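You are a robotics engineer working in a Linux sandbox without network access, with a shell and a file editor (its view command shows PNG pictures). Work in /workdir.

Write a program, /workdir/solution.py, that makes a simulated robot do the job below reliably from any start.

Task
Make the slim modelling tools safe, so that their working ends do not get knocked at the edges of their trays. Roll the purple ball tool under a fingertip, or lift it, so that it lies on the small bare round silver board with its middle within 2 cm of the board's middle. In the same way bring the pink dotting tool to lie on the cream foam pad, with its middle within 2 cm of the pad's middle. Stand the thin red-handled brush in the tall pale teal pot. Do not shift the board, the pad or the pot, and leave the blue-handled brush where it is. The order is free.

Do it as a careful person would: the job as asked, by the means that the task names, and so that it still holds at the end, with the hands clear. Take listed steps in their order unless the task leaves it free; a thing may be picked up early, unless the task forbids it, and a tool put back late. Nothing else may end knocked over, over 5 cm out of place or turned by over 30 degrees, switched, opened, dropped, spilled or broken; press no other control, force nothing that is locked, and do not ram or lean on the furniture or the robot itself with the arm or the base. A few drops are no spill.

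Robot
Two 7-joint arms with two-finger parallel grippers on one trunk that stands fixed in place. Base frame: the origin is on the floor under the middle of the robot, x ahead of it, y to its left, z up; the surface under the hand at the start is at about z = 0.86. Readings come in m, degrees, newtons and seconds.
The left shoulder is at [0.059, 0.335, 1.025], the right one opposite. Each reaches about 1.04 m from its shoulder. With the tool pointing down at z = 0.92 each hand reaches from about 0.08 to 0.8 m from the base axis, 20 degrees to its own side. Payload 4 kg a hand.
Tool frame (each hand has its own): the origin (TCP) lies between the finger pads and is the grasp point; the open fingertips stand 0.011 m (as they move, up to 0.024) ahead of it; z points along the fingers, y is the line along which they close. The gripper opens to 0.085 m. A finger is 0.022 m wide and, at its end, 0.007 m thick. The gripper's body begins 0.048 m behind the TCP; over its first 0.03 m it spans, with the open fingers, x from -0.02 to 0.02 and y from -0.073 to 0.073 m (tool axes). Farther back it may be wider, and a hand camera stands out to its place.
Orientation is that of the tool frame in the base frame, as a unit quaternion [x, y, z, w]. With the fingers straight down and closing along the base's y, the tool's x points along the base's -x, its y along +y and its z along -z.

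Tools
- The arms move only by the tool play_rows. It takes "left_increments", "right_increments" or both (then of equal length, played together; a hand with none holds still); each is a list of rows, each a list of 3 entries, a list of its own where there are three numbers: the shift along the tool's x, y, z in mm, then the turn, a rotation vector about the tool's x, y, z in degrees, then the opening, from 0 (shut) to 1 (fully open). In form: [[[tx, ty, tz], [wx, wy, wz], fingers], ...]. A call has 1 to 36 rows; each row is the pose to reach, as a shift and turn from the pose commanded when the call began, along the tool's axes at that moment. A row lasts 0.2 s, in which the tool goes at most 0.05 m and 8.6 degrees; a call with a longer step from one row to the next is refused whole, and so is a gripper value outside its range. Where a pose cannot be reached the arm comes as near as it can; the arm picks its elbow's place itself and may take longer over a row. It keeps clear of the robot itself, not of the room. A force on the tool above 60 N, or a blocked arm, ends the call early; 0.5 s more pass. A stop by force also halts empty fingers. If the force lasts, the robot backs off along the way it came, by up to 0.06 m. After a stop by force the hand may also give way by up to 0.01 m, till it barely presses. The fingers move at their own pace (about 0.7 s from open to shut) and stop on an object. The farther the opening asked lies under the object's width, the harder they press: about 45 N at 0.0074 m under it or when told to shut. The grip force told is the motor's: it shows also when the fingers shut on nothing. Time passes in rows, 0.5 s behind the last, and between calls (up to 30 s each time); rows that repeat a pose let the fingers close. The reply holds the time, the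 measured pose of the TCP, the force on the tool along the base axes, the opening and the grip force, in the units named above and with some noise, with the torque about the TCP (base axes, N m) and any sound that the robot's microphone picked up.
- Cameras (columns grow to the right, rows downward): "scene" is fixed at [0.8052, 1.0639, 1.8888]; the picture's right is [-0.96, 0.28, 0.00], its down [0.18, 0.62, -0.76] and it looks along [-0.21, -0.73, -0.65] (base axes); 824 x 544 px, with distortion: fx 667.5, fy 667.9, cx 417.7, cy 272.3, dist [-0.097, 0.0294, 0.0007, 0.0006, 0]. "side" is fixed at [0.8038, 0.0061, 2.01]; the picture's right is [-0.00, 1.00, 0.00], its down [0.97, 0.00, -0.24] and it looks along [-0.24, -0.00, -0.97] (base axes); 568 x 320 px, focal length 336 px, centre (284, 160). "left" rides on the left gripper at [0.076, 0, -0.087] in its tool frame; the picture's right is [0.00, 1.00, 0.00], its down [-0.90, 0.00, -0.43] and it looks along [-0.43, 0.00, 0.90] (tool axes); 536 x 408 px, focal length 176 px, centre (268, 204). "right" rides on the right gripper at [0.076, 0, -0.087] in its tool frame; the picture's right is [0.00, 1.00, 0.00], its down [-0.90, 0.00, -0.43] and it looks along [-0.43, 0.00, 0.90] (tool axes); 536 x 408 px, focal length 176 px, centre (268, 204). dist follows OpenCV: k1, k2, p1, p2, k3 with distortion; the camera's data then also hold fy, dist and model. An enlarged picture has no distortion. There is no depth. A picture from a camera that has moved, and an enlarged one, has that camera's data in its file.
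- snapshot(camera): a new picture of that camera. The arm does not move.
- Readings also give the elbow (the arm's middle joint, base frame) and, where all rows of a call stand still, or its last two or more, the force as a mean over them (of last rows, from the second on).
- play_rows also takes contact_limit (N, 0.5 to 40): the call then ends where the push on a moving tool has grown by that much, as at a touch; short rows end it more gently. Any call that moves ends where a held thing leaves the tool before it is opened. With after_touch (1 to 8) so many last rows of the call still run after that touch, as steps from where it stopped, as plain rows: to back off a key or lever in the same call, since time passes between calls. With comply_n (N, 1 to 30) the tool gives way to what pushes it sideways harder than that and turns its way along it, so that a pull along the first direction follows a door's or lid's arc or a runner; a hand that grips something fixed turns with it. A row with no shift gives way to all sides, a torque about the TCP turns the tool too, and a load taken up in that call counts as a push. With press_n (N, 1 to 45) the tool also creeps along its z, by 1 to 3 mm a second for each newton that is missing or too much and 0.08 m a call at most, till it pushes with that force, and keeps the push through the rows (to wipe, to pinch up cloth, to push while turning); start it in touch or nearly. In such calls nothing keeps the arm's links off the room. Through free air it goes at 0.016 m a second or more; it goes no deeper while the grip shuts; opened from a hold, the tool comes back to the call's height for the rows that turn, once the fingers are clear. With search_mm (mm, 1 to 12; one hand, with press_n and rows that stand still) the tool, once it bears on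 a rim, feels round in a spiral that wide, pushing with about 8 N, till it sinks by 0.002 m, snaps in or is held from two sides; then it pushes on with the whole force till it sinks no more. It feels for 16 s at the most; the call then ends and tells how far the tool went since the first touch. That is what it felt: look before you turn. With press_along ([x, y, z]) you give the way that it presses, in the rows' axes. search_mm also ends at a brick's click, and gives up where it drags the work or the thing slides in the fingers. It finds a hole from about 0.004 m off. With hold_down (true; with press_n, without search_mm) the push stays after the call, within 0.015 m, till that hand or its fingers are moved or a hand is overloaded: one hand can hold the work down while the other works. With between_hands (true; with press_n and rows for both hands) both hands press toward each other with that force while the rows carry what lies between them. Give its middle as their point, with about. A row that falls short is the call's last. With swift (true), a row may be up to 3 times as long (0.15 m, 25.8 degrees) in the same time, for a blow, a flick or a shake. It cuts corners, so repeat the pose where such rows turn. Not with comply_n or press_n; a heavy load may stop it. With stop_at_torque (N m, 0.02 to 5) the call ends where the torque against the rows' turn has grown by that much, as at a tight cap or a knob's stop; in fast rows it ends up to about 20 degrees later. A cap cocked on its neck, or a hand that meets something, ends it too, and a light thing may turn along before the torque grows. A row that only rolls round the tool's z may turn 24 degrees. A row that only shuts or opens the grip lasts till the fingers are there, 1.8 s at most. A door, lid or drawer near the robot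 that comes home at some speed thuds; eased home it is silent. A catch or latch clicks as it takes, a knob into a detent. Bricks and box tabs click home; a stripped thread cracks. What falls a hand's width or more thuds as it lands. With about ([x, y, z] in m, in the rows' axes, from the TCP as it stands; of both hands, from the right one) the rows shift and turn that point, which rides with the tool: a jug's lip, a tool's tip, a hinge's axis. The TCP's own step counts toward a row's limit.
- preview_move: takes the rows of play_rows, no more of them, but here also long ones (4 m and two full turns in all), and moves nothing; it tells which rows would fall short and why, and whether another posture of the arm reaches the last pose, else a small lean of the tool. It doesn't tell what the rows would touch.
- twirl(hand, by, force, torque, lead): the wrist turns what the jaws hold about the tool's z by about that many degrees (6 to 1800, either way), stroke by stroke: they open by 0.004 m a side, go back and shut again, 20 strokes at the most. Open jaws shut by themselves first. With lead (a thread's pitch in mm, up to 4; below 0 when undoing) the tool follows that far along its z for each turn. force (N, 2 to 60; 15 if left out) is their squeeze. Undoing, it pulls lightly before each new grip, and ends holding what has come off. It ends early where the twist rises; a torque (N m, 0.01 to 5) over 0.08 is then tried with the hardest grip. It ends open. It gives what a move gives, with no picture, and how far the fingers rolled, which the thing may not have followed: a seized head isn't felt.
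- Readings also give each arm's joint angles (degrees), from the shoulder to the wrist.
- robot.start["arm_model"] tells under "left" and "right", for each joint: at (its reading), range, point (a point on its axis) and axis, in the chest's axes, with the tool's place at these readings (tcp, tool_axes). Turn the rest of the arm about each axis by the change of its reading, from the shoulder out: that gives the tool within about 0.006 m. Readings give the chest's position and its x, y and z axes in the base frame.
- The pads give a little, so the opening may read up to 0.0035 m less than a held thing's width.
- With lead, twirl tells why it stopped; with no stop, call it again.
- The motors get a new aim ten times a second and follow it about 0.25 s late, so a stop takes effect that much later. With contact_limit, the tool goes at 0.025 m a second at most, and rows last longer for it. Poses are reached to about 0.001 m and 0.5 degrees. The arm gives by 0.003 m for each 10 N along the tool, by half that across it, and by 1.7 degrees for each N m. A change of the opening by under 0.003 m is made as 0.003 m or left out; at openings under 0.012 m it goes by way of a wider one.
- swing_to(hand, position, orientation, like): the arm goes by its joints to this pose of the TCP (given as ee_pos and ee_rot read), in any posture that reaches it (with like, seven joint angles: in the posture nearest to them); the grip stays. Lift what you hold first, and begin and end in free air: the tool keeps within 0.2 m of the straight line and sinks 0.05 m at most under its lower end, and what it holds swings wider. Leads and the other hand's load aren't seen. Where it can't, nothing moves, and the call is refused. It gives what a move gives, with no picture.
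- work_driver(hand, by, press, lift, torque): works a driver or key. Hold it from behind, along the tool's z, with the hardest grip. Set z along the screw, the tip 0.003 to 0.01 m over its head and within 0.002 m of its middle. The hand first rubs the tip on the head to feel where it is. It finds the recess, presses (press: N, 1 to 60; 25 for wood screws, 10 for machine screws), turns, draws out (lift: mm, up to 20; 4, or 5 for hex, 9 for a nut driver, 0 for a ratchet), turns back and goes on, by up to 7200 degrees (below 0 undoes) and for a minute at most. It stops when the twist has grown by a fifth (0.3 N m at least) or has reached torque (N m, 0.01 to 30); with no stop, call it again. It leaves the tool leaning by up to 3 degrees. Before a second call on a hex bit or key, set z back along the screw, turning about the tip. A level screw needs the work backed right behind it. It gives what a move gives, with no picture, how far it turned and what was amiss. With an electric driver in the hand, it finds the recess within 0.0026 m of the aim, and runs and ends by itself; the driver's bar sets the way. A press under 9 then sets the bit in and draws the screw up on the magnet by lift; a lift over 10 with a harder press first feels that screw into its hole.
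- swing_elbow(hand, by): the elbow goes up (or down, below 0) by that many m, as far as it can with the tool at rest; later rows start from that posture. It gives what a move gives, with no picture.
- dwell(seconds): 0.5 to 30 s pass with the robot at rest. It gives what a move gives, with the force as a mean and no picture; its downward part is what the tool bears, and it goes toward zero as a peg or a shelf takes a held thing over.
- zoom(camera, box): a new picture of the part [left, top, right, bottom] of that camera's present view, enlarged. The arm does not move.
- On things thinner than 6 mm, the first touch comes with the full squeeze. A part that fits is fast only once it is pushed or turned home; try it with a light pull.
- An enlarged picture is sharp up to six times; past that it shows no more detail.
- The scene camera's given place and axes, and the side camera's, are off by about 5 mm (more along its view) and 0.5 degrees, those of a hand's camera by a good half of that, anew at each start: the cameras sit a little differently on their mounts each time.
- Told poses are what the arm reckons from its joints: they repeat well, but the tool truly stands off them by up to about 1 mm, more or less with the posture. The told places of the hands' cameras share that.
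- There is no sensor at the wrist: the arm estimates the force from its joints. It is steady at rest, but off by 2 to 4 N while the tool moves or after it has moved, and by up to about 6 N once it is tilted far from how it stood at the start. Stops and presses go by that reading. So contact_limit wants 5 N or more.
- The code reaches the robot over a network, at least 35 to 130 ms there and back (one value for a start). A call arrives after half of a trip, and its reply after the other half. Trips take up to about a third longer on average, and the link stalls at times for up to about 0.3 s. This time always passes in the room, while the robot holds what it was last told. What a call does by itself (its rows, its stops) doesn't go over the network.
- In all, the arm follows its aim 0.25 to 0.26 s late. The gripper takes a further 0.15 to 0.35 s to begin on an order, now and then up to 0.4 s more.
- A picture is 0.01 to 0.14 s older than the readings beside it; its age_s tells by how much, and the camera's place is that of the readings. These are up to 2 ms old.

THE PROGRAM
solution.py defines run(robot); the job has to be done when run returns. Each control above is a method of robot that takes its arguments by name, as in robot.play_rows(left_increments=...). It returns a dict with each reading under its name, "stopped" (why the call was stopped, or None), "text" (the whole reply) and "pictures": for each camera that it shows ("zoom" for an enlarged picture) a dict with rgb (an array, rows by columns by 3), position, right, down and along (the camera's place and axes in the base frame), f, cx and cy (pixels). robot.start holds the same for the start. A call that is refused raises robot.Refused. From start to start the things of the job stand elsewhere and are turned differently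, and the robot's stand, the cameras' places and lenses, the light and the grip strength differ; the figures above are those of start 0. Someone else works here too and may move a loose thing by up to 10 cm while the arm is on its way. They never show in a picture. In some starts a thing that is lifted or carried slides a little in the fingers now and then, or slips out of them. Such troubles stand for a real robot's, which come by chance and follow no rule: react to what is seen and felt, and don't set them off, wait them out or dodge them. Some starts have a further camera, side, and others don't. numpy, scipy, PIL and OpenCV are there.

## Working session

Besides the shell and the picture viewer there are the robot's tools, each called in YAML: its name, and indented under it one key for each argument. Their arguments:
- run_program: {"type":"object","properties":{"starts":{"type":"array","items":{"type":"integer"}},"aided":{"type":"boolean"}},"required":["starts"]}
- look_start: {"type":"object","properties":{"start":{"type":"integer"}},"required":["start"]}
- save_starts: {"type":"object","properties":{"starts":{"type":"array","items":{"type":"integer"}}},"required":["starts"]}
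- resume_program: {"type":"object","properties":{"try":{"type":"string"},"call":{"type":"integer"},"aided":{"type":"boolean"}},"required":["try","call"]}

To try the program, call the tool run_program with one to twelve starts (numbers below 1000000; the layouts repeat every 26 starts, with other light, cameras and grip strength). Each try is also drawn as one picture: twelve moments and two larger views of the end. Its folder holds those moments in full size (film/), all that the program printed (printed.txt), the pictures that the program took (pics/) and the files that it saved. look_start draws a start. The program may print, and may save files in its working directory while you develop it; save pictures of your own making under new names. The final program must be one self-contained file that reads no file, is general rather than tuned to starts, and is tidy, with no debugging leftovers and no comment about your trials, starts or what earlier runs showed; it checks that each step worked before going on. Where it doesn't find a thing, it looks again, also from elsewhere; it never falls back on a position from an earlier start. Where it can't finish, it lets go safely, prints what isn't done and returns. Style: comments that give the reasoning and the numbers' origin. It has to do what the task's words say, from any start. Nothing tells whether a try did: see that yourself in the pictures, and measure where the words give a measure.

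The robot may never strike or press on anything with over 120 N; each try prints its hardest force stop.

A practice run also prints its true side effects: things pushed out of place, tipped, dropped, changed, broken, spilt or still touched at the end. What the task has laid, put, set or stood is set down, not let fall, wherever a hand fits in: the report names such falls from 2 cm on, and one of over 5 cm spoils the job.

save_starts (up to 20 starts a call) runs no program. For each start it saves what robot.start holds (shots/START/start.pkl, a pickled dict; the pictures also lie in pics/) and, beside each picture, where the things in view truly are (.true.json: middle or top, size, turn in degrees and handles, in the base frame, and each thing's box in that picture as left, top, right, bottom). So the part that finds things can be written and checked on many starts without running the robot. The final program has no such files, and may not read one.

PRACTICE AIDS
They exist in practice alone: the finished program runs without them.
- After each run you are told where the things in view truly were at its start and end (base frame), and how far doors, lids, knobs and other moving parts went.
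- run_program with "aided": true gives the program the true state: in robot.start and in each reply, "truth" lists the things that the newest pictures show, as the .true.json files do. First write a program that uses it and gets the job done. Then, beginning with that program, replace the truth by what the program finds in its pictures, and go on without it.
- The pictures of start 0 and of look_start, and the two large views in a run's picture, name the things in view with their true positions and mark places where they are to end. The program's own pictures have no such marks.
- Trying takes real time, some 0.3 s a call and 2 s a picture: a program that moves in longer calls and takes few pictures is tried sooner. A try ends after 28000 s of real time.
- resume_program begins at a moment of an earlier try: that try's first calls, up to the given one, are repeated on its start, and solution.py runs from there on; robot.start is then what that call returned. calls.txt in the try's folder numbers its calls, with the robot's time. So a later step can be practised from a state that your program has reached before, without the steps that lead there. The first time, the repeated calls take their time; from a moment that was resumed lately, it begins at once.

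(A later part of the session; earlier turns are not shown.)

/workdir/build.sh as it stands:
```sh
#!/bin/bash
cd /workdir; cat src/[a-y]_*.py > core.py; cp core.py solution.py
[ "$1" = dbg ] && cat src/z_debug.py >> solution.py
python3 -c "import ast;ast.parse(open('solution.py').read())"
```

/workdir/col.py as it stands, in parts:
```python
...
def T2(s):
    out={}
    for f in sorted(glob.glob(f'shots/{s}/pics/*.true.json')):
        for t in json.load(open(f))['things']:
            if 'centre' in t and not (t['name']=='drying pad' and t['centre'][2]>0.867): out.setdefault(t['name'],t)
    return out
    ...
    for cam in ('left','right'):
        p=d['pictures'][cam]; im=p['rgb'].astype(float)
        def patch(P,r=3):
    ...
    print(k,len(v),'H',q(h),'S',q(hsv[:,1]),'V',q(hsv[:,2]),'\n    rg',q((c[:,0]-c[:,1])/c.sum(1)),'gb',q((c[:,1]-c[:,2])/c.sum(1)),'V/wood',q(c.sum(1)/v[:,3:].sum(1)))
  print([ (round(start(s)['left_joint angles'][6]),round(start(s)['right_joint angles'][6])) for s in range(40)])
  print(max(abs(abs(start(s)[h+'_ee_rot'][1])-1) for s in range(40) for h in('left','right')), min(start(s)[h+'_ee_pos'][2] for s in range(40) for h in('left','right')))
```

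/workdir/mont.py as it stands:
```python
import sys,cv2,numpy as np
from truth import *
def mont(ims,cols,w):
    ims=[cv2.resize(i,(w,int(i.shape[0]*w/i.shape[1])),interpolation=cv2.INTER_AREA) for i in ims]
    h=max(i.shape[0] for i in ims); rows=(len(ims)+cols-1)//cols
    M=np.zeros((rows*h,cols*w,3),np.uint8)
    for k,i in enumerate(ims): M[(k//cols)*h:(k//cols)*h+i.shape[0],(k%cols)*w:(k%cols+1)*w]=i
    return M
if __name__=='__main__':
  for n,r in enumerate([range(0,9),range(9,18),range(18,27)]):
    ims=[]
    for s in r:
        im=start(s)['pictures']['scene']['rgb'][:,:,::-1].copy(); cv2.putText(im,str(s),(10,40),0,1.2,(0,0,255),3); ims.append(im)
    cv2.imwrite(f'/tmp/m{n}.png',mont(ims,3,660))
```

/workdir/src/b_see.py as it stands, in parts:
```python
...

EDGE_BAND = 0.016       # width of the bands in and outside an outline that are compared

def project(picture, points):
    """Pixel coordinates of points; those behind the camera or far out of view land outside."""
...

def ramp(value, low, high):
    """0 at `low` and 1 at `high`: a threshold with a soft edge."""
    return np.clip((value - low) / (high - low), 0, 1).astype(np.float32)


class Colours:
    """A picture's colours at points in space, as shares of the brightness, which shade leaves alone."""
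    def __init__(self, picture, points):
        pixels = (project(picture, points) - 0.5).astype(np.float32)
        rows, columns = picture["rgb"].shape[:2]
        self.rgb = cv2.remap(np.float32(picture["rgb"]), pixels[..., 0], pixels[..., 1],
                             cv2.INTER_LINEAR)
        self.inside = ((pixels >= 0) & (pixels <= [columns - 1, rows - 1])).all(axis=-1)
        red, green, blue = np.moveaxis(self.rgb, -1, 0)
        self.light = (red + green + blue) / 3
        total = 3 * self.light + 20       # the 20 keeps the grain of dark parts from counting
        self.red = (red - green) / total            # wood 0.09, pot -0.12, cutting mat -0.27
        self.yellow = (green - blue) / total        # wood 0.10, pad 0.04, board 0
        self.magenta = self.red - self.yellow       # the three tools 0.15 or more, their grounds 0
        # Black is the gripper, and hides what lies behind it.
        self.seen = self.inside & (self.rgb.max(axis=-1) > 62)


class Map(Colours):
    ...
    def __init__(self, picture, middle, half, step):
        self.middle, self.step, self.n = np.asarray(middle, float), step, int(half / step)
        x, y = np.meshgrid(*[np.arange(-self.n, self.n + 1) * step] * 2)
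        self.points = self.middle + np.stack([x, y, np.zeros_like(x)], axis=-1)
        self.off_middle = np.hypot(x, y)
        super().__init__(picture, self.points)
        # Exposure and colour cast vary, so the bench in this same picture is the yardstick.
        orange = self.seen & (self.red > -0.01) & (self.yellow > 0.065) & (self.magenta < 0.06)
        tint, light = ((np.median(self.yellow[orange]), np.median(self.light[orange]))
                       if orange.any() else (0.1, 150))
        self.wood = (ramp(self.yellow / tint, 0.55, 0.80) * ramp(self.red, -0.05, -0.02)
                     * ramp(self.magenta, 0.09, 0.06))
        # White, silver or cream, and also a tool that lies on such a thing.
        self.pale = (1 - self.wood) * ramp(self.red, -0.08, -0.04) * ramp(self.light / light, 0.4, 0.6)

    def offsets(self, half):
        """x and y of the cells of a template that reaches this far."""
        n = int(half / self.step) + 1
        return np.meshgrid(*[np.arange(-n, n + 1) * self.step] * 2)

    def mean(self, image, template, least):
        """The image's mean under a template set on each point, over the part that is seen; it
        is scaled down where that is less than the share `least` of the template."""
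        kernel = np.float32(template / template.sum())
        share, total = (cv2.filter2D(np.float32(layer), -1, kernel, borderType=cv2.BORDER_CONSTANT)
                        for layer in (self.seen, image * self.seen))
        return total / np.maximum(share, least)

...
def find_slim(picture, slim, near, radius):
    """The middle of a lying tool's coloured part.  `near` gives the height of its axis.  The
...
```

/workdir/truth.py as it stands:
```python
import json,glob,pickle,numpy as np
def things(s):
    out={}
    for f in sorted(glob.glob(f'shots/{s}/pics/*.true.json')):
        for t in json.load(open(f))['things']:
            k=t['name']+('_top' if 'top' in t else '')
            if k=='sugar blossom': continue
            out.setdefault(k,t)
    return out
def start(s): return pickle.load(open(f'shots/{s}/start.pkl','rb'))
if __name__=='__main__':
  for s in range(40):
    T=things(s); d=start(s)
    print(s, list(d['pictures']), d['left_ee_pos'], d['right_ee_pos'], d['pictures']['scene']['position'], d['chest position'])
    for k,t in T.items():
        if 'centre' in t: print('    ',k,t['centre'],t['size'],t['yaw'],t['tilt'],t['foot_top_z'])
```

View /tmp/a.png

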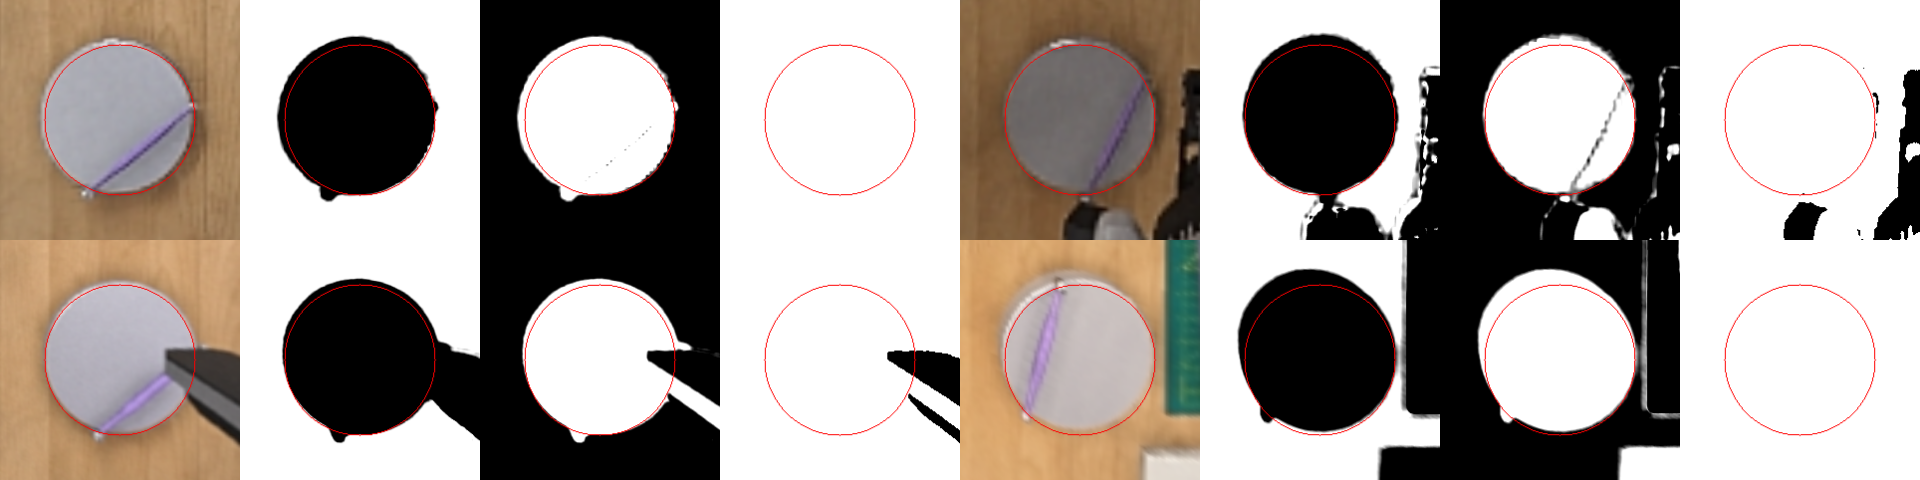

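```bash
cd /workdir; sed -i "s/out={}/out={} if s<26 else dict(T2(s%26))/" col.py; cat > cast.py <<'E'
from col import *
from mont import mont
rows=[]
for s in range(80):
    T=T2(s); d=start(s)
    for cam in ('left','right'):
        p=d['pictures'][cam]; im=p['rgb'].astype(float)
        pad=np.array(T['drying pad']['centre'])
        X,Y=np.meshgrid(np.arange(-.14,-.07,.004),np.arange(-.6,.6,.004)); P=pad+np.stack([X,Y,0*X],-1).reshape(-1,3)
        uv=project(p,P).astype(int); ok=(uv[:,0]>=0)&(uv[:,0]<536)&(uv[:,1]>=0)&(uv[:,1]<225)
        w=np.median(im[uv[ok,1],uv[ok,0]],0)
        rows.append((s,cam,w))
W=np.array([r[2] for r in rows]); rg=(W[:,0]-W[:,1])/W.sum(1); gb=(W[:,1]-W[:,2])/W.sum(1)
pick=list(np.argsort(gb)[:4])+list(np.argsort(gb)[-2:])+list(np.argsort(rg)[:3])+list(np.argsort(rg)[-3:])+list(np.argsort(W.sum(1))[:2])+list(np.argsort(W.sum(1))[-2:])
ims=[]
for i in pick:
    s,cam,w=rows[i]; im=start(s)['pictures'][cam]['rgb'][40:340,:,::-1].copy(); cv2.putText(im,f'{s}{cam[0]} {w.astype(int)}',(10,30),0,.8,(0,0,255),2); ims.append(im)
cv2.imwrite('/tmp/a.png',mont(ims,4,490))
print(np.percentile(rg,[0,5,50,95,100]),np.percentile(gb,[0,5,50,95,100]))
print(sum('side' in start(s)['pictures'] for s in range(80)))
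for h in('left','right'):
    J=np.array([start(s)[h+'_joint angles'] for s in range(80)]); print(J.min(0),J.max(0)); P=np.array([start(s)[h+'_ee_pos'] for s in range(80)]); print(P.min(0),P.max(0))
E
python3 cast.py
```

```text
[-0.01518027  0.06169664  0.08388045  0.10248186  0.12830189] [0.06072106 0.08025539 0.09468394 0.10758024 0.11886792]
80
[ -99.5  -41.1  -86.1   39.5  -22.9   81.3 -158.1] [133.1  36.7  85.3  89.6  41.5 108.4 167.2]
[ 0.3092 -0.0075  1.0806] [0.5414 0.5753 1.1887]
[ -55.6  -39.8  -94.9   72.4  -21.4   83.2 -166. ] [134.6  32.3  94.3  92.3  38.6 108.  162.5]
[ 0.3315 -0.4583  1.0794] [ 0.4738 -0.0881  1.1872]
```

View /tmp/a.png

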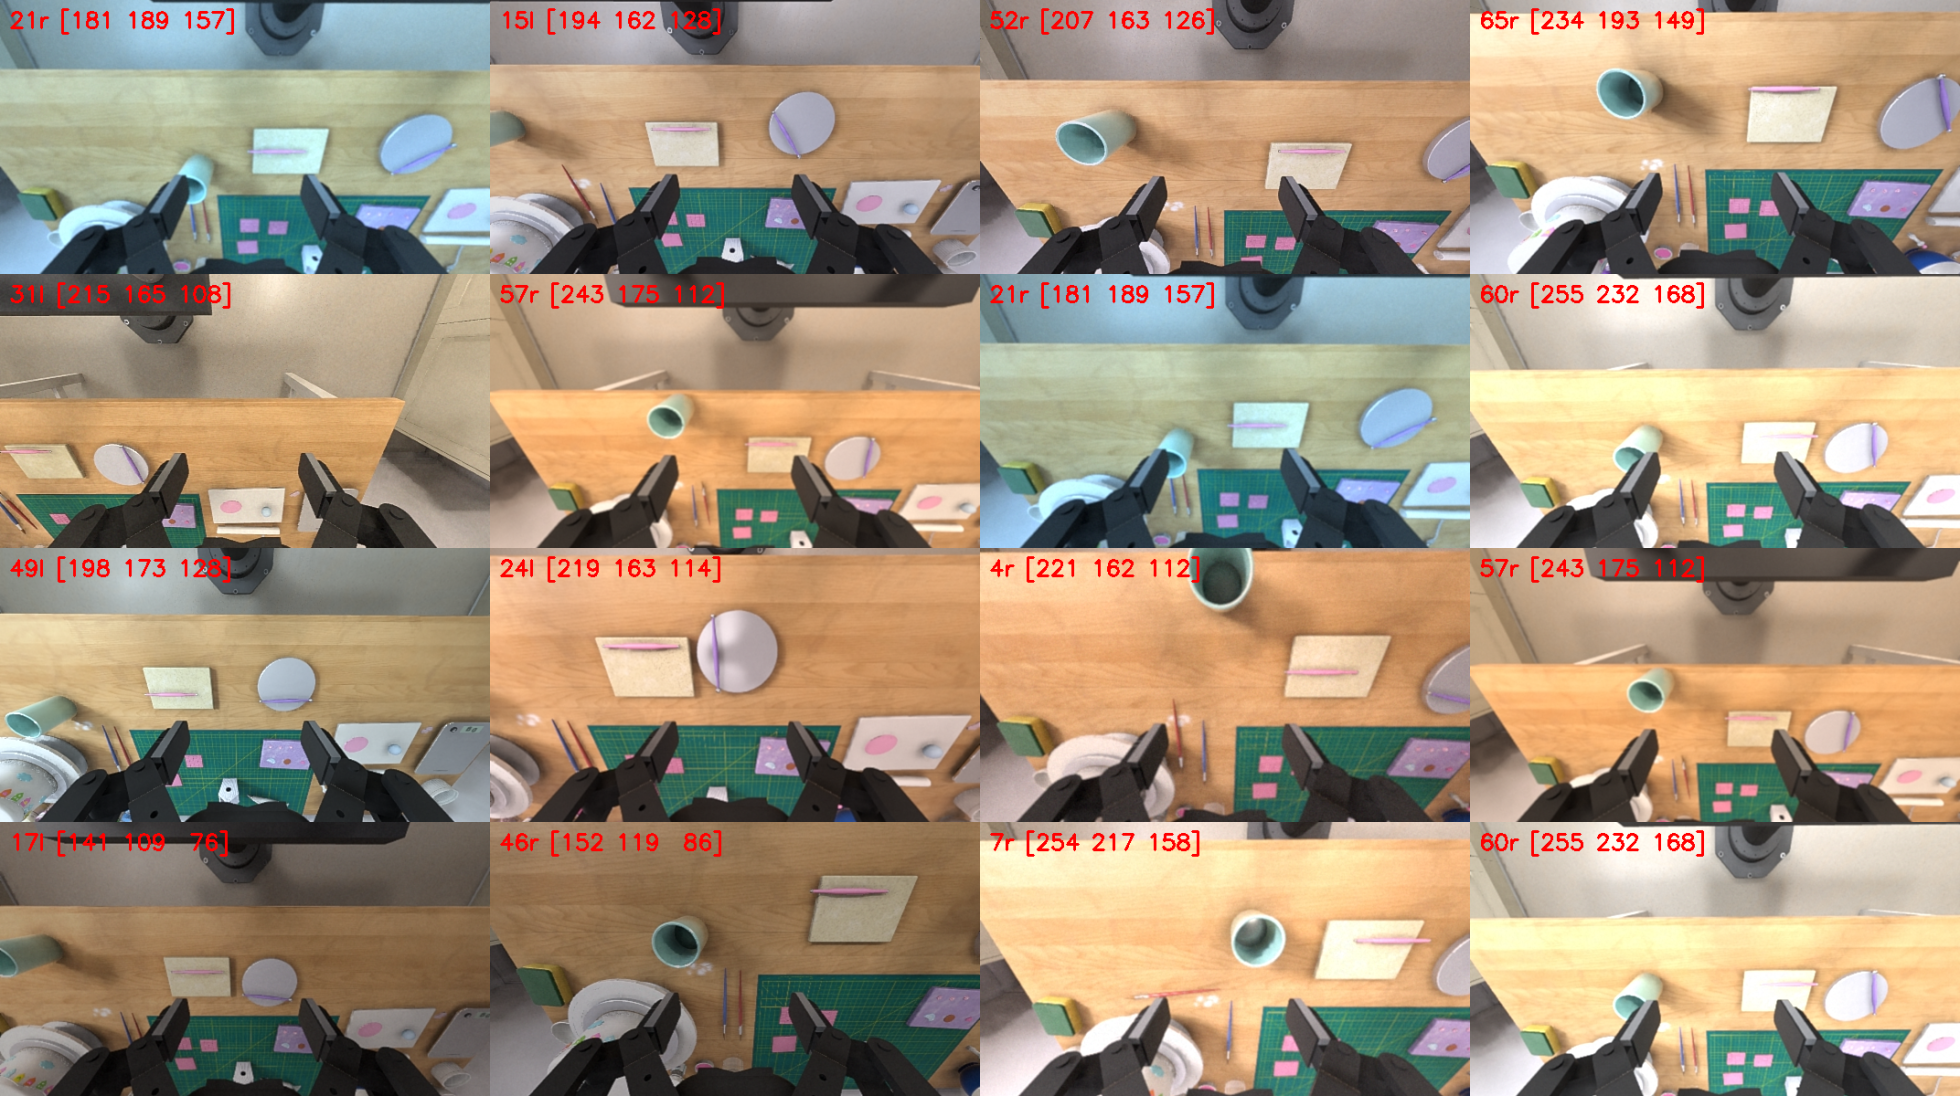

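```bash
cd /workdir; python3 - <<'E'
s=open('src/b_see.py').read()
s=s.replace('''def ramp(value''','''def balanced(picture):
    """The picture with its exposure and colour cast evened out.  The wooden bench is the
    yardstick: it fills a good part of every view and is the most orange thing in it."""
    pixels = np.float32(picture["rgb"][::3, ::3]).reshape(-1, 3)
    pixels = pixels[pixels.sum(axis=1) >= np.percentile(pixels.sum(axis=1), 30)]
    orange = (pixels[:, 0] - pixels[:, 2]) / (pixels.sum(axis=1) + 20)
    wood = np.median(pixels[orange >= np.percentile(orange, 85)], axis=0)
    return {**picture, "rgb": np.float32(picture["rgb"] * (WOOD / np.maximum(wood, 1)))}


def ramp(value''',1)
s=s.replace('''EDGE_BAND = 0.016 ''','''WOOD = np.array([218, 166, 112])      # the bench's colour in neutral light
EDGE_BAND = 0.016 ''')
s=s.replace('cv2.remap(np.float32(picture["rgb"]), pixels[..., 0], pixels[..., 1],\n                             cv2.INTER_LINEAR)','cv2.remap(picture["rgb"], pixels[..., 0], pixels[..., 1], cv2.INTER_LINEAR)')
s=s.replace("max(axis=-1) > 62","max(axis=-1) > 70")
a=s.index('        # Exposure and colour cast vary'); b=s.index('    def offsets')
s=s[:a]+'''        self.wood = (ramp(self.yellow, 0.055, 0.080) * ramp(self.red, -0.05, -0.02)
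                     * ramp(self.magenta, 0.09, 0.06))
        # White, silver or cream, and also a tool that lies on such a thing.
        self.pale = (1 - self.wood) * ramp(self.red, -0.08, -0.04) * ramp(self.light, 65, 100)

'''+s[b:]
s+='''
def finger_offset(picture, position, rotation, opening):
    """How far along the tool's y the middle between the fingertips seems to lie in a hand
    camera's picture.  It truly lies at 0, so this is the error in the camera's told place."""
    y, z = np.meshgrid(np.arange(-0.07, 0.0701, 0.0002), np.arange(-0.015, 0.025, 0.001))
    local = np.stack([np.zeros_like(y), y, z], axis=-1)
    strip = Colours(picture, position + local @ rotation.as_matrix().T)
    edges = np.gradient(ramp(strip.rgb.max(axis=-1), 40, 110), axis=1)
    edges *= abs(abs(y) - opening / 2) < 0.02
    # A row convolved with itself peaks at twice the place about which it is mirrored.
    mirror = -sum(np.convolve(row, row, "same") for row in edges)
    mirror[abs(y[0]) > 0.018] = 0
    return y[0, np.argmax(mirror)] / 2

'''
open('src/b_see.py','w').write(s)
E
./build.sh; cat > test_cal.py <<'E'
from col import T2
from truth import start
import core as c, numpy as np
from scipy.spatial.transform import Rotation as R
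out=[];G=[]
for s in range(80):
    T=T2(s); d=start(s)
    for h in('left','right'):
        p=c.balanced(d['pictures'][h]); G.append(p['rgb'].mean((0,1))/d['pictures'][h]['rgb'].mean((0,1)))
        o=c.finger_offset(p,np.array(d[h+'_ee_pos']),R.from_quat(d[h+'_ee_rot']),d[h+'_width'])
        tr=np.array(T['dotting tool']['centre']); f=c.find_slim(p,c.DOTTING_TOOL,tr,.03)
        if f is None: print('miss',s,h); continue
        out.append((o,f.middle[1]-tr[1],tr[1]-p['position'][1],f.score))
o=np.array(out)*1000; G=np.array(G); print(np.percentile(G/G[:,1:2],[0,5,50,95,100],axis=0), np.percentile(G[:,1],[0,5,50,95,100]))
m=abs(o[:,2])<200
print(m.sum(),'std off',o[:,0].std(),abs(o[:,0]).max(),'std err',o[m,1].std(),'after',(o[m,1]-o[m,0]).std(),np.corrcoef(o[m,0],o[m,1])[0,1], np.sort(o[:,3])[:8])
E
python3 test_cal.py
```

```text
miss 54 right
[[0.93362124 1.         0.83856395]
 [0.96902942 1.         0.93472404]
 [1.01707742 1.         0.98588532]
 [1.06809656 1.         1.04270991]
 [1.34411521 1.         1.09424095]] [0.80588751 0.93233907 1.09202336 1.3070086  1.72917677]
105 std off 2.0770276233766607 5.200000000001149 std err 3.380300999386359 after 2.758256910639729 0.5785386016434655 [740.18934356 805.12404836 820.34511127 822.83148659 825.35866422
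 847.05719149 859.23615304 863.31874024]
```

```bash
cd /workdir && ls && cat build.sh && cat src/a_head.py && cat src/b_see.py
```

```text
build.sh
cast.py
col.py
core.py
geo.py
m2.py
m3.py
mont.py
pics
runs
shots
solution.py
src
start0
t2.py
test_cal.py
test_start.py
truth.py
#!/bin/bash
cd /workdir; cat src/[a-y]_*.py > core.py; cp core.py solution.py
[ "$1" = dbg ] && cat src/z_debug.py >> solution.py
python3 -c "import ast;ast.parse(open('solution.py').read())"
"""Centre the two modelling tools on their trays and stand the red brush in its pot.

The hand cameras do the measuring.  A picture is redrawn as a map of the level plane in which
the wanted thing lies, so that its known size and shape pick it out from things of like colour.
Every thing is looked at again just before the hand closes on it or lets go over it, and every
step is checked by a further look and repeated if it has not worked.

Lengths are in metres and angles in degrees, in the robot's base frame.
"""
from dataclasses import dataclass

import cv2
import numpy as np
from scipy.optimize import least_squares
from scipy.spatial.transform import Rotation

UP = np.array([0.0, 0.0, 1.0])

# ---------------------------------------------------------------------------------------------
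# The things (sizes measured in enlarged pictures)
# ---------------------------------------------------------------------------------------------

BENCH_Z = 0.860
TRAY_Z = BENCH_Z + 0.012            # top of the board and of the pad alike
BOARD_RADIUS = 0.076
PAD_SIZE = (0.170, 0.120)
POT_RIM_Z = BENCH_Z + 0.095
POT_FLOOR_Z = BENCH_Z + 0.008
POT_MOUTH, POT_RADIUS = 0.033, 0.037
PLATE_RADIUS = 0.138                # the cake turntable's plate, which overhangs the bench
PLATE_Z = (BENCH_Z + 0.056, BENCH_Z + 0.073)
BRUSH_LENGTH = 0.225                # handle 0.165, ferrule 0.031, bristles 0.029


@dataclass(frozen=True)
class Slim:
    """The coloured part of a slim tool: its hue, and its width at stations along its length."""
    name: str
    hue: tuple
    stations: tuple
    widths: tuple

    @property
    def length(self):
        return self.stations[-1]

    @property
    def radius(self):
        return max(self.widths) / 2


BALL_TOOL = Slim("ball tool", (240, 298), (0, 0.022, 0.038, 0.091, 0.107, 0.129),
                 (0.005, 0.0065, 0.0105, 0.0105, 0.0065, 0.005))
DOTTING_TOOL = Slim("dotting tool", (302, 350), (0, 0.025, 0.041, 0.094, 0.110, 0.135),
                    (0.0045, 0.006, 0.010, 0.010, 0.006, 0.0045))
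BRUSH = Slim("red brush", (352, 382), (0, 0.070, 0.137, 0.165), (0.003, 0.0065, 0.009, 0.0072))


def unit(azimuth):
    """The level unit vector at this angle from the base's x axis."""
    return np.array([np.cos(np.radians(azimuth)), np.sin(np.radians(azimuth)), 0.0])


def azimuth_of(vector):
    return float(np.degrees(np.arctan2(vector[1], vector[0])))


def wrap(angle, period=360):
    return (angle + period / 2) % period - period / 2


def level_distance(a, b):
    return float(np.hypot(a[0] - b[0], a[1] - b[1]))


def at_height(point, z):
    return np.array([point[0], point[1], z])


@dataclass
class Found:
    """A thing seen: its middle, the azimuth of its length and how well it matched (0 to 1)."""
    middle: np.ndarray
    azimuth: float
    score: float


# ---------------------------------------------------------------------------------------------
# Seeing
# ---------------------------------------------------------------------------------------------

WOOD = np.array([218, 166, 112])      # the bench's colour in neutral light
EDGE_BAND = 0.016       # width of the bands in and outside an outline that are compared


def project(picture, points):
    """Pixel coordinates of points; those behind the camera or far out of view land outside."""
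    offset = np.asarray(points, float) - picture["position"]
    depth = np.maximum(offset @ picture["along"], 1e-3)
    x = np.clip(offset @ picture["right"] / depth, -2, 2)
    y = np.clip(offset @ picture["down"] / depth, -2, 2)
    if "dist" in picture:
        k1, k2, p1, p2, k3 = picture["dist"]
        r2 = x * x + y * y
        radial = 1 + r2 * (k1 + r2 * (k2 + r2 * k3))
        x, y = (x * radial + 2 * p1 * x * y + p2 * (r2 + 2 * x * x),
                y * radial + p1 * (r2 + 2 * y * y) + 2 * p2 * x * y)
    return np.stack([picture["f"] * x + picture["cx"],
                     picture.get("fy", picture["f"]) * y + picture["cy"]], axis=-1)


def balanced(picture):
    """The picture with its exposure and colour cast evened out.  The wooden bench is the
    yardstick: it fills a good part of every view and is the most orange thing in it."""
    pixels = np.float32(picture["rgb"][::3, ::3]).reshape(-1, 3)
    pixels = pixels[pixels.sum(axis=1) >= np.percentile(pixels.sum(axis=1), 30)]
    orange = (pixels[:, 0] - pixels[:, 2]) / (pixels.sum(axis=1) + 20)
    wood = np.median(pixels[orange >= np.percentile(orange, 85)], axis=0)
    return {**picture, "rgb": np.float32(picture["rgb"] * (WOOD / np.maximum(wood, 1)))}


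def ramp(value, low, high):
    """0 at `low` and 1 at `high`: a threshold with a soft edge."""
    return np.clip((value - low) / (high - low), 0, 1).astype(np.float32)


class Colours:
    """A picture's colours at points in space, as shares of the brightness, which shade leaves alone."""

    def __init__(self, picture, points):
        pixels = (project(picture, points) - 0.5).astype(np.float32)
        rows, columns = picture["rgb"].shape[:2]
        self.rgb = cv2.remap(picture["rgb"], pixels[..., 0], pixels[..., 1], cv2.INTER_LINEAR)
        self.inside = ((pixels >= 0) & (pixels <= [columns - 1, rows - 1])).all(axis=-1)
        red, green, blue = np.moveaxis(self.rgb, -1, 0)
        self.light = (red + green + blue) / 3
        total = 3 * self.light + 20       # the 20 keeps the grain of dark parts from counting
        self.red = (red - green) / total            # wood 0.09, pot -0.12, cutting mat -0.27
        self.yellow = (green - blue) / total        # wood 0.10, pad 0.04, board 0
        self.magenta = self.red - self.yellow       # the three tools 0.15 or more, their grounds 0
        # Black is the gripper, and hides what lies behind it.
        self.seen = self.inside & (self.rgb.max(axis=-1) > 70)


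class Map(Colours):
    """A picture redrawn as a square map of the level plane through `middle`."""

    def __init__(self, picture, middle, half, step):
        self.middle, self.step, self.n = np.asarray(middle, float), step, int(half / step)
        x, y = np.meshgrid(*[np.arange(-self.n, self.n + 1) * step] * 2)
        self.points = self.middle + np.stack([x, y, np.zeros_like(x)], axis=-1)
        self.off_middle = np.hypot(x, y)
        super().__init__(picture, self.points)
        self.wood = (ramp(self.yellow, 0.055, 0.080) * ramp(self.red, -0.05, -0.02)
                     * ramp(self.magenta, 0.09, 0.06))
        # White, silver or cream, and also a tool that lies on such a thing.
        self.pale = (1 - self.wood) * ramp(self.red, -0.08, -0.04) * ramp(self.light, 65, 100)

    def offsets(self, half):
        """x and y of the cells of a template that reaches this far."""
        n = int(half / self.step) + 1
        return np.meshgrid(*[np.arange(-n, n + 1) * self.step] * 2)

    def mean(self, image, template, least):
        """The image's mean under a template set on each point, over the part that is seen; it
        is scaled down where that is less than the share `least` of the template."""
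        kernel = np.float32(template / template.sum())
        share, total = (cv2.filter2D(np.float32(layer), -1, kernel, borderType=cv2.BORDER_CONSTANT)
                        for layer in (self.seen, image * self.seen))
        return total / np.maximum(share, least)

    def pale_on_wood(self, outside, least):
        """How well each point is the middle of a pale shape with bare bench round it.  `outside`
        is the template's distance from the outline, which blur and side walls widen by 2 mm."""
        outside = outside - 0.002
        return (self.mean(self.pale, (outside < 0) & (outside > -EDGE_BAND), least)
                + self.mean(self.wood, (outside > 0) & (outside < EDGE_BAND), least) - 1)

    def best(self, score, radius, azimuth=0.0):
        """The place with the highest score within this radius of the map's middle."""
        score = np.where(self.off_middle <= radius, score, -1)
        cell = np.unravel_index(np.argmax(score), score.shape)
        return Found(self.points[cell], azimuth, float(score[cell]))


def cell_size(radius):
    """Close looks are mapped finely, searches of the whole bench coarsely."""
    return 0.0015 if radius < 0.16 else 0.003


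def find_board(picture, near, radius):
    """A pale disc of the board's size."""
    top = Map(picture, at_height(near, TRAY_Z), radius + 0.1, cell_size(radius))
    found = top.best(top.pale_on_wood(np.hypot(*top.offsets(0.095)) - BOARD_RADIUS, 0.7), radius)
    return found if found.score > 0.6 else None


def find_pad(picture, near, radius):
    """A pale oblong of the pad's size."""
    top = Map(picture, at_height(near, TRAY_Z), radius + 0.12, 1.5 * cell_size(radius))
    x, y = top.offsets(0.126)

    def turned(azimuth):
        c, s, _ = unit(azimuth)
        outside = np.maximum(abs(c * x + s * y) - PAD_SIZE[0] / 2, abs(c * y - s * x) - PAD_SIZE[1] / 2)
        return top.best(top.pale_on_wood(outside, 0.7), radius, azimuth)

    rough = max((turned(a) for a in range(0, 180, 15)), key=lambda f: f.score)
    found = max((turned(rough.azimuth + a) for a in range(-6, 7, 3)), key=lambda f: f.score)
    return found if found.score > 0.6 else None


def find_turntable(picture, near, radius):
    """The round white plate under the cake, by as much of its edge as is in view.  It is mapped
    near the height of its underside, which forms its outline on the side facing the camera."""
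    top = Map(picture, at_height(near, PLATE_Z[0] + 0.007), radius + 0.16, cell_size(radius))
    found = top.best(top.pale_on_wood(np.hypot(*top.offsets(0.16)) - PLATE_RADIUS, 0.35), radius)
    return found if found.score > 0.35 else None


def find_pot(picture, near, radius):
    """A teal disc at the height of the pot's rim whose edge is brighter than its inside."""
    top = Map(picture, at_height(near, POT_RIM_Z), radius + 0.05, cell_size(radius) / 1.5)
    r = np.hypot(*top.offsets(0.04))
    rim, within = (r > POT_MOUTH - 0.001) & (r < POT_RADIUS), (r > 0.025) & (r < POT_MOUTH - 0.002)
    teal = ramp(top.red, -0.01, -0.04)
    top.seen |= top.inside & (teal > 0.5)       # the pot's inside is dark too, but not grey
    brightness = np.log(top.light + 10)
    contrast = top.mean(brightness, rim, 0.1) - top.mean(brightness, within, 0.1)
    found = top.best(ramp(top.mean(teal, r < POT_RADIUS, 0.6), 0.6, 0.9) * contrast, radius)
    return found if found.score > 0.25 else None


def streaks(top, length, radius):
    """The map's best narrow reddish streaks of this length, one for each place, best first."""
    image = np.float32(np.clip(top.magenta, 0, 0.2) * top.seen)
    size, aside = image.shape[0], round(0.010 / top.step)
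    candidates = []
    for azimuth in range(0, 180, 3):
        turn = cv2.getRotationMatrix2D((top.n, top.n), azimuth, 1)
        strip = cv2.blur(cv2.warpAffine(image, turn, (size, size)), (round(0.014 / top.step), 1))
        ridge = strip - np.maximum(np.roll(strip, aside, axis=0), np.roll(strip, -aside, axis=0))
        score = cv2.blur(ramp(ridge, 0.01, 0.08), (round(length / top.step), 1))
        # Where the streak is longer than the window, the stronger part decides.
        score += cv2.blur(ridge, (round(length / top.step), 1))
        for _ in range(2):      # two tools may lie side by side
            found = top.best(score, radius, azimuth)
            along, across, _ = found.middle - top.middle
            row = top.n + round(across / top.step)
            score[max(row - 2 * aside, 0):row + 2 * aside] = 0
            found.middle = top.middle + along * unit(azimuth) + across * unit(azimuth + 90)
            candidates.append(found)
    distinct = []
    for found in sorted(candidates, key=lambda f: -f.score):
        if found.score > 0.3 and all(level_distance(found.middle, f.middle) > 0.05 for f in distinct):
            distinct.append(found)
    return distinct[:4]


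def fit_slim(picture, slim, rough):
    """Fit the tool's outline to a streak.  Returns the place and the hue of its thick part."""
    s, t = np.meshgrid(np.arange(-1, 1, 0.01) * (slim.length / 2 + 0.03), np.arange(-0.012, 0.012, 0.0006))
    ahead, aside = unit(rough.azimuth), unit(rough.azimuth + 90)
    strip = Colours(picture, rough.middle + s[..., None] * ahead + t[..., None] * aside)
    s, t, value = s[strip.seen], t[strip.seen], np.clip(strip.magenta[strip.seen], -0.03, 0.22)
    blur = 0.0004 + 0.4 * np.linalg.norm(rough.middle - picture["position"]) / picture["f"]

    def outline(shift, offset, slope):
        station = s - shift + slim.length / 2
        across, half = t - offset - slope * s, np.interp(station, slim.stations, slim.widths) / 2
        return ((np.tanh((across + half) / blur) - np.tanh((across - half) / blur))
                * (np.tanh(station / 0.002) - np.tanh((station - slim.length) / 0.002)) / 4)

    fit = least_squares(lambda p: p[3] * outline(*p[:3]) + p[4] - value, [0, 0, 0, 0.15, 0],
                        x_scale=[0.005, 0.001, 0.02, 0.05, 0.02], max_nfev=30)
    shift, offset, slope = fit.x[:3]
    shape = outline(shift, offset, slope)
    if shape.max() < 0.2:
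        return None, None
    core = np.median(strip.rgb[strip.seen][shape > 0.85 * shape.max()], axis=0)
    hue = cv2.cvtColor(np.float32([[core]]), cv2.COLOR_RGB2HSV)[0, 0, 0]
    return Found(rough.middle + shift * ahead + (offset + slope * shift) * aside,
                 rough.azimuth + np.degrees(np.arctan(slope)), np.corrcoef(shape, value)[0, 1]), hue


def find_slim(picture, slim, near, radius):
    """The middle of a lying tool's coloured part.  `near` gives the height of its axis.  The
    brush's handle tapers, so its azimuth points from the handle's end to the bristles."""
    top = Map(picture, near, radius + slim.length / 2 + 0.01, cell_size(radius))
    matches = []
    for streak in streaks(top, slim.length, radius):
        for flip in (0, 180):
            found, hue = fit_slim(picture, slim, Found(streak.middle, streak.azimuth + flip, 0))
            if found and found.score > 0.7 and (hue - slim.hue[0]) % 360 < slim.hue[1] - slim.hue[0]:
                matches.append(found)
    return max(matches, key=lambda f: f.score, default=None)


def finger_offset(picture, position, rotation, opening):
    """How far along the tool's y the middle between the fingertips seems to lie in a hand
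    camera's picture.  It truly lies at 0, so this is the error in the camera's told place."""
    y, z = np.meshgrid(np.arange(-0.07, 0.0701, 0.0002), np.arange(-0.015, 0.025, 0.001))
    local = np.stack([np.zeros_like(y), y, z], axis=-1)
    strip = Colours(picture, position + local @ rotation.as_matrix().T)
    edges = np.gradient(ramp(strip.rgb.max(axis=-1), 40, 110), axis=1)
    edges *= abs(abs(y) - opening / 2) < 0.02
    # A row convolved with itself peaks at twice the place about which it is mirrored.
    mirror = -sum(np.convolve(row, row, "same") for row in edges)
    mirror[abs(y[0]) > 0.018] = 0
    return y[0, np.argmax(mirror)] / 2
```

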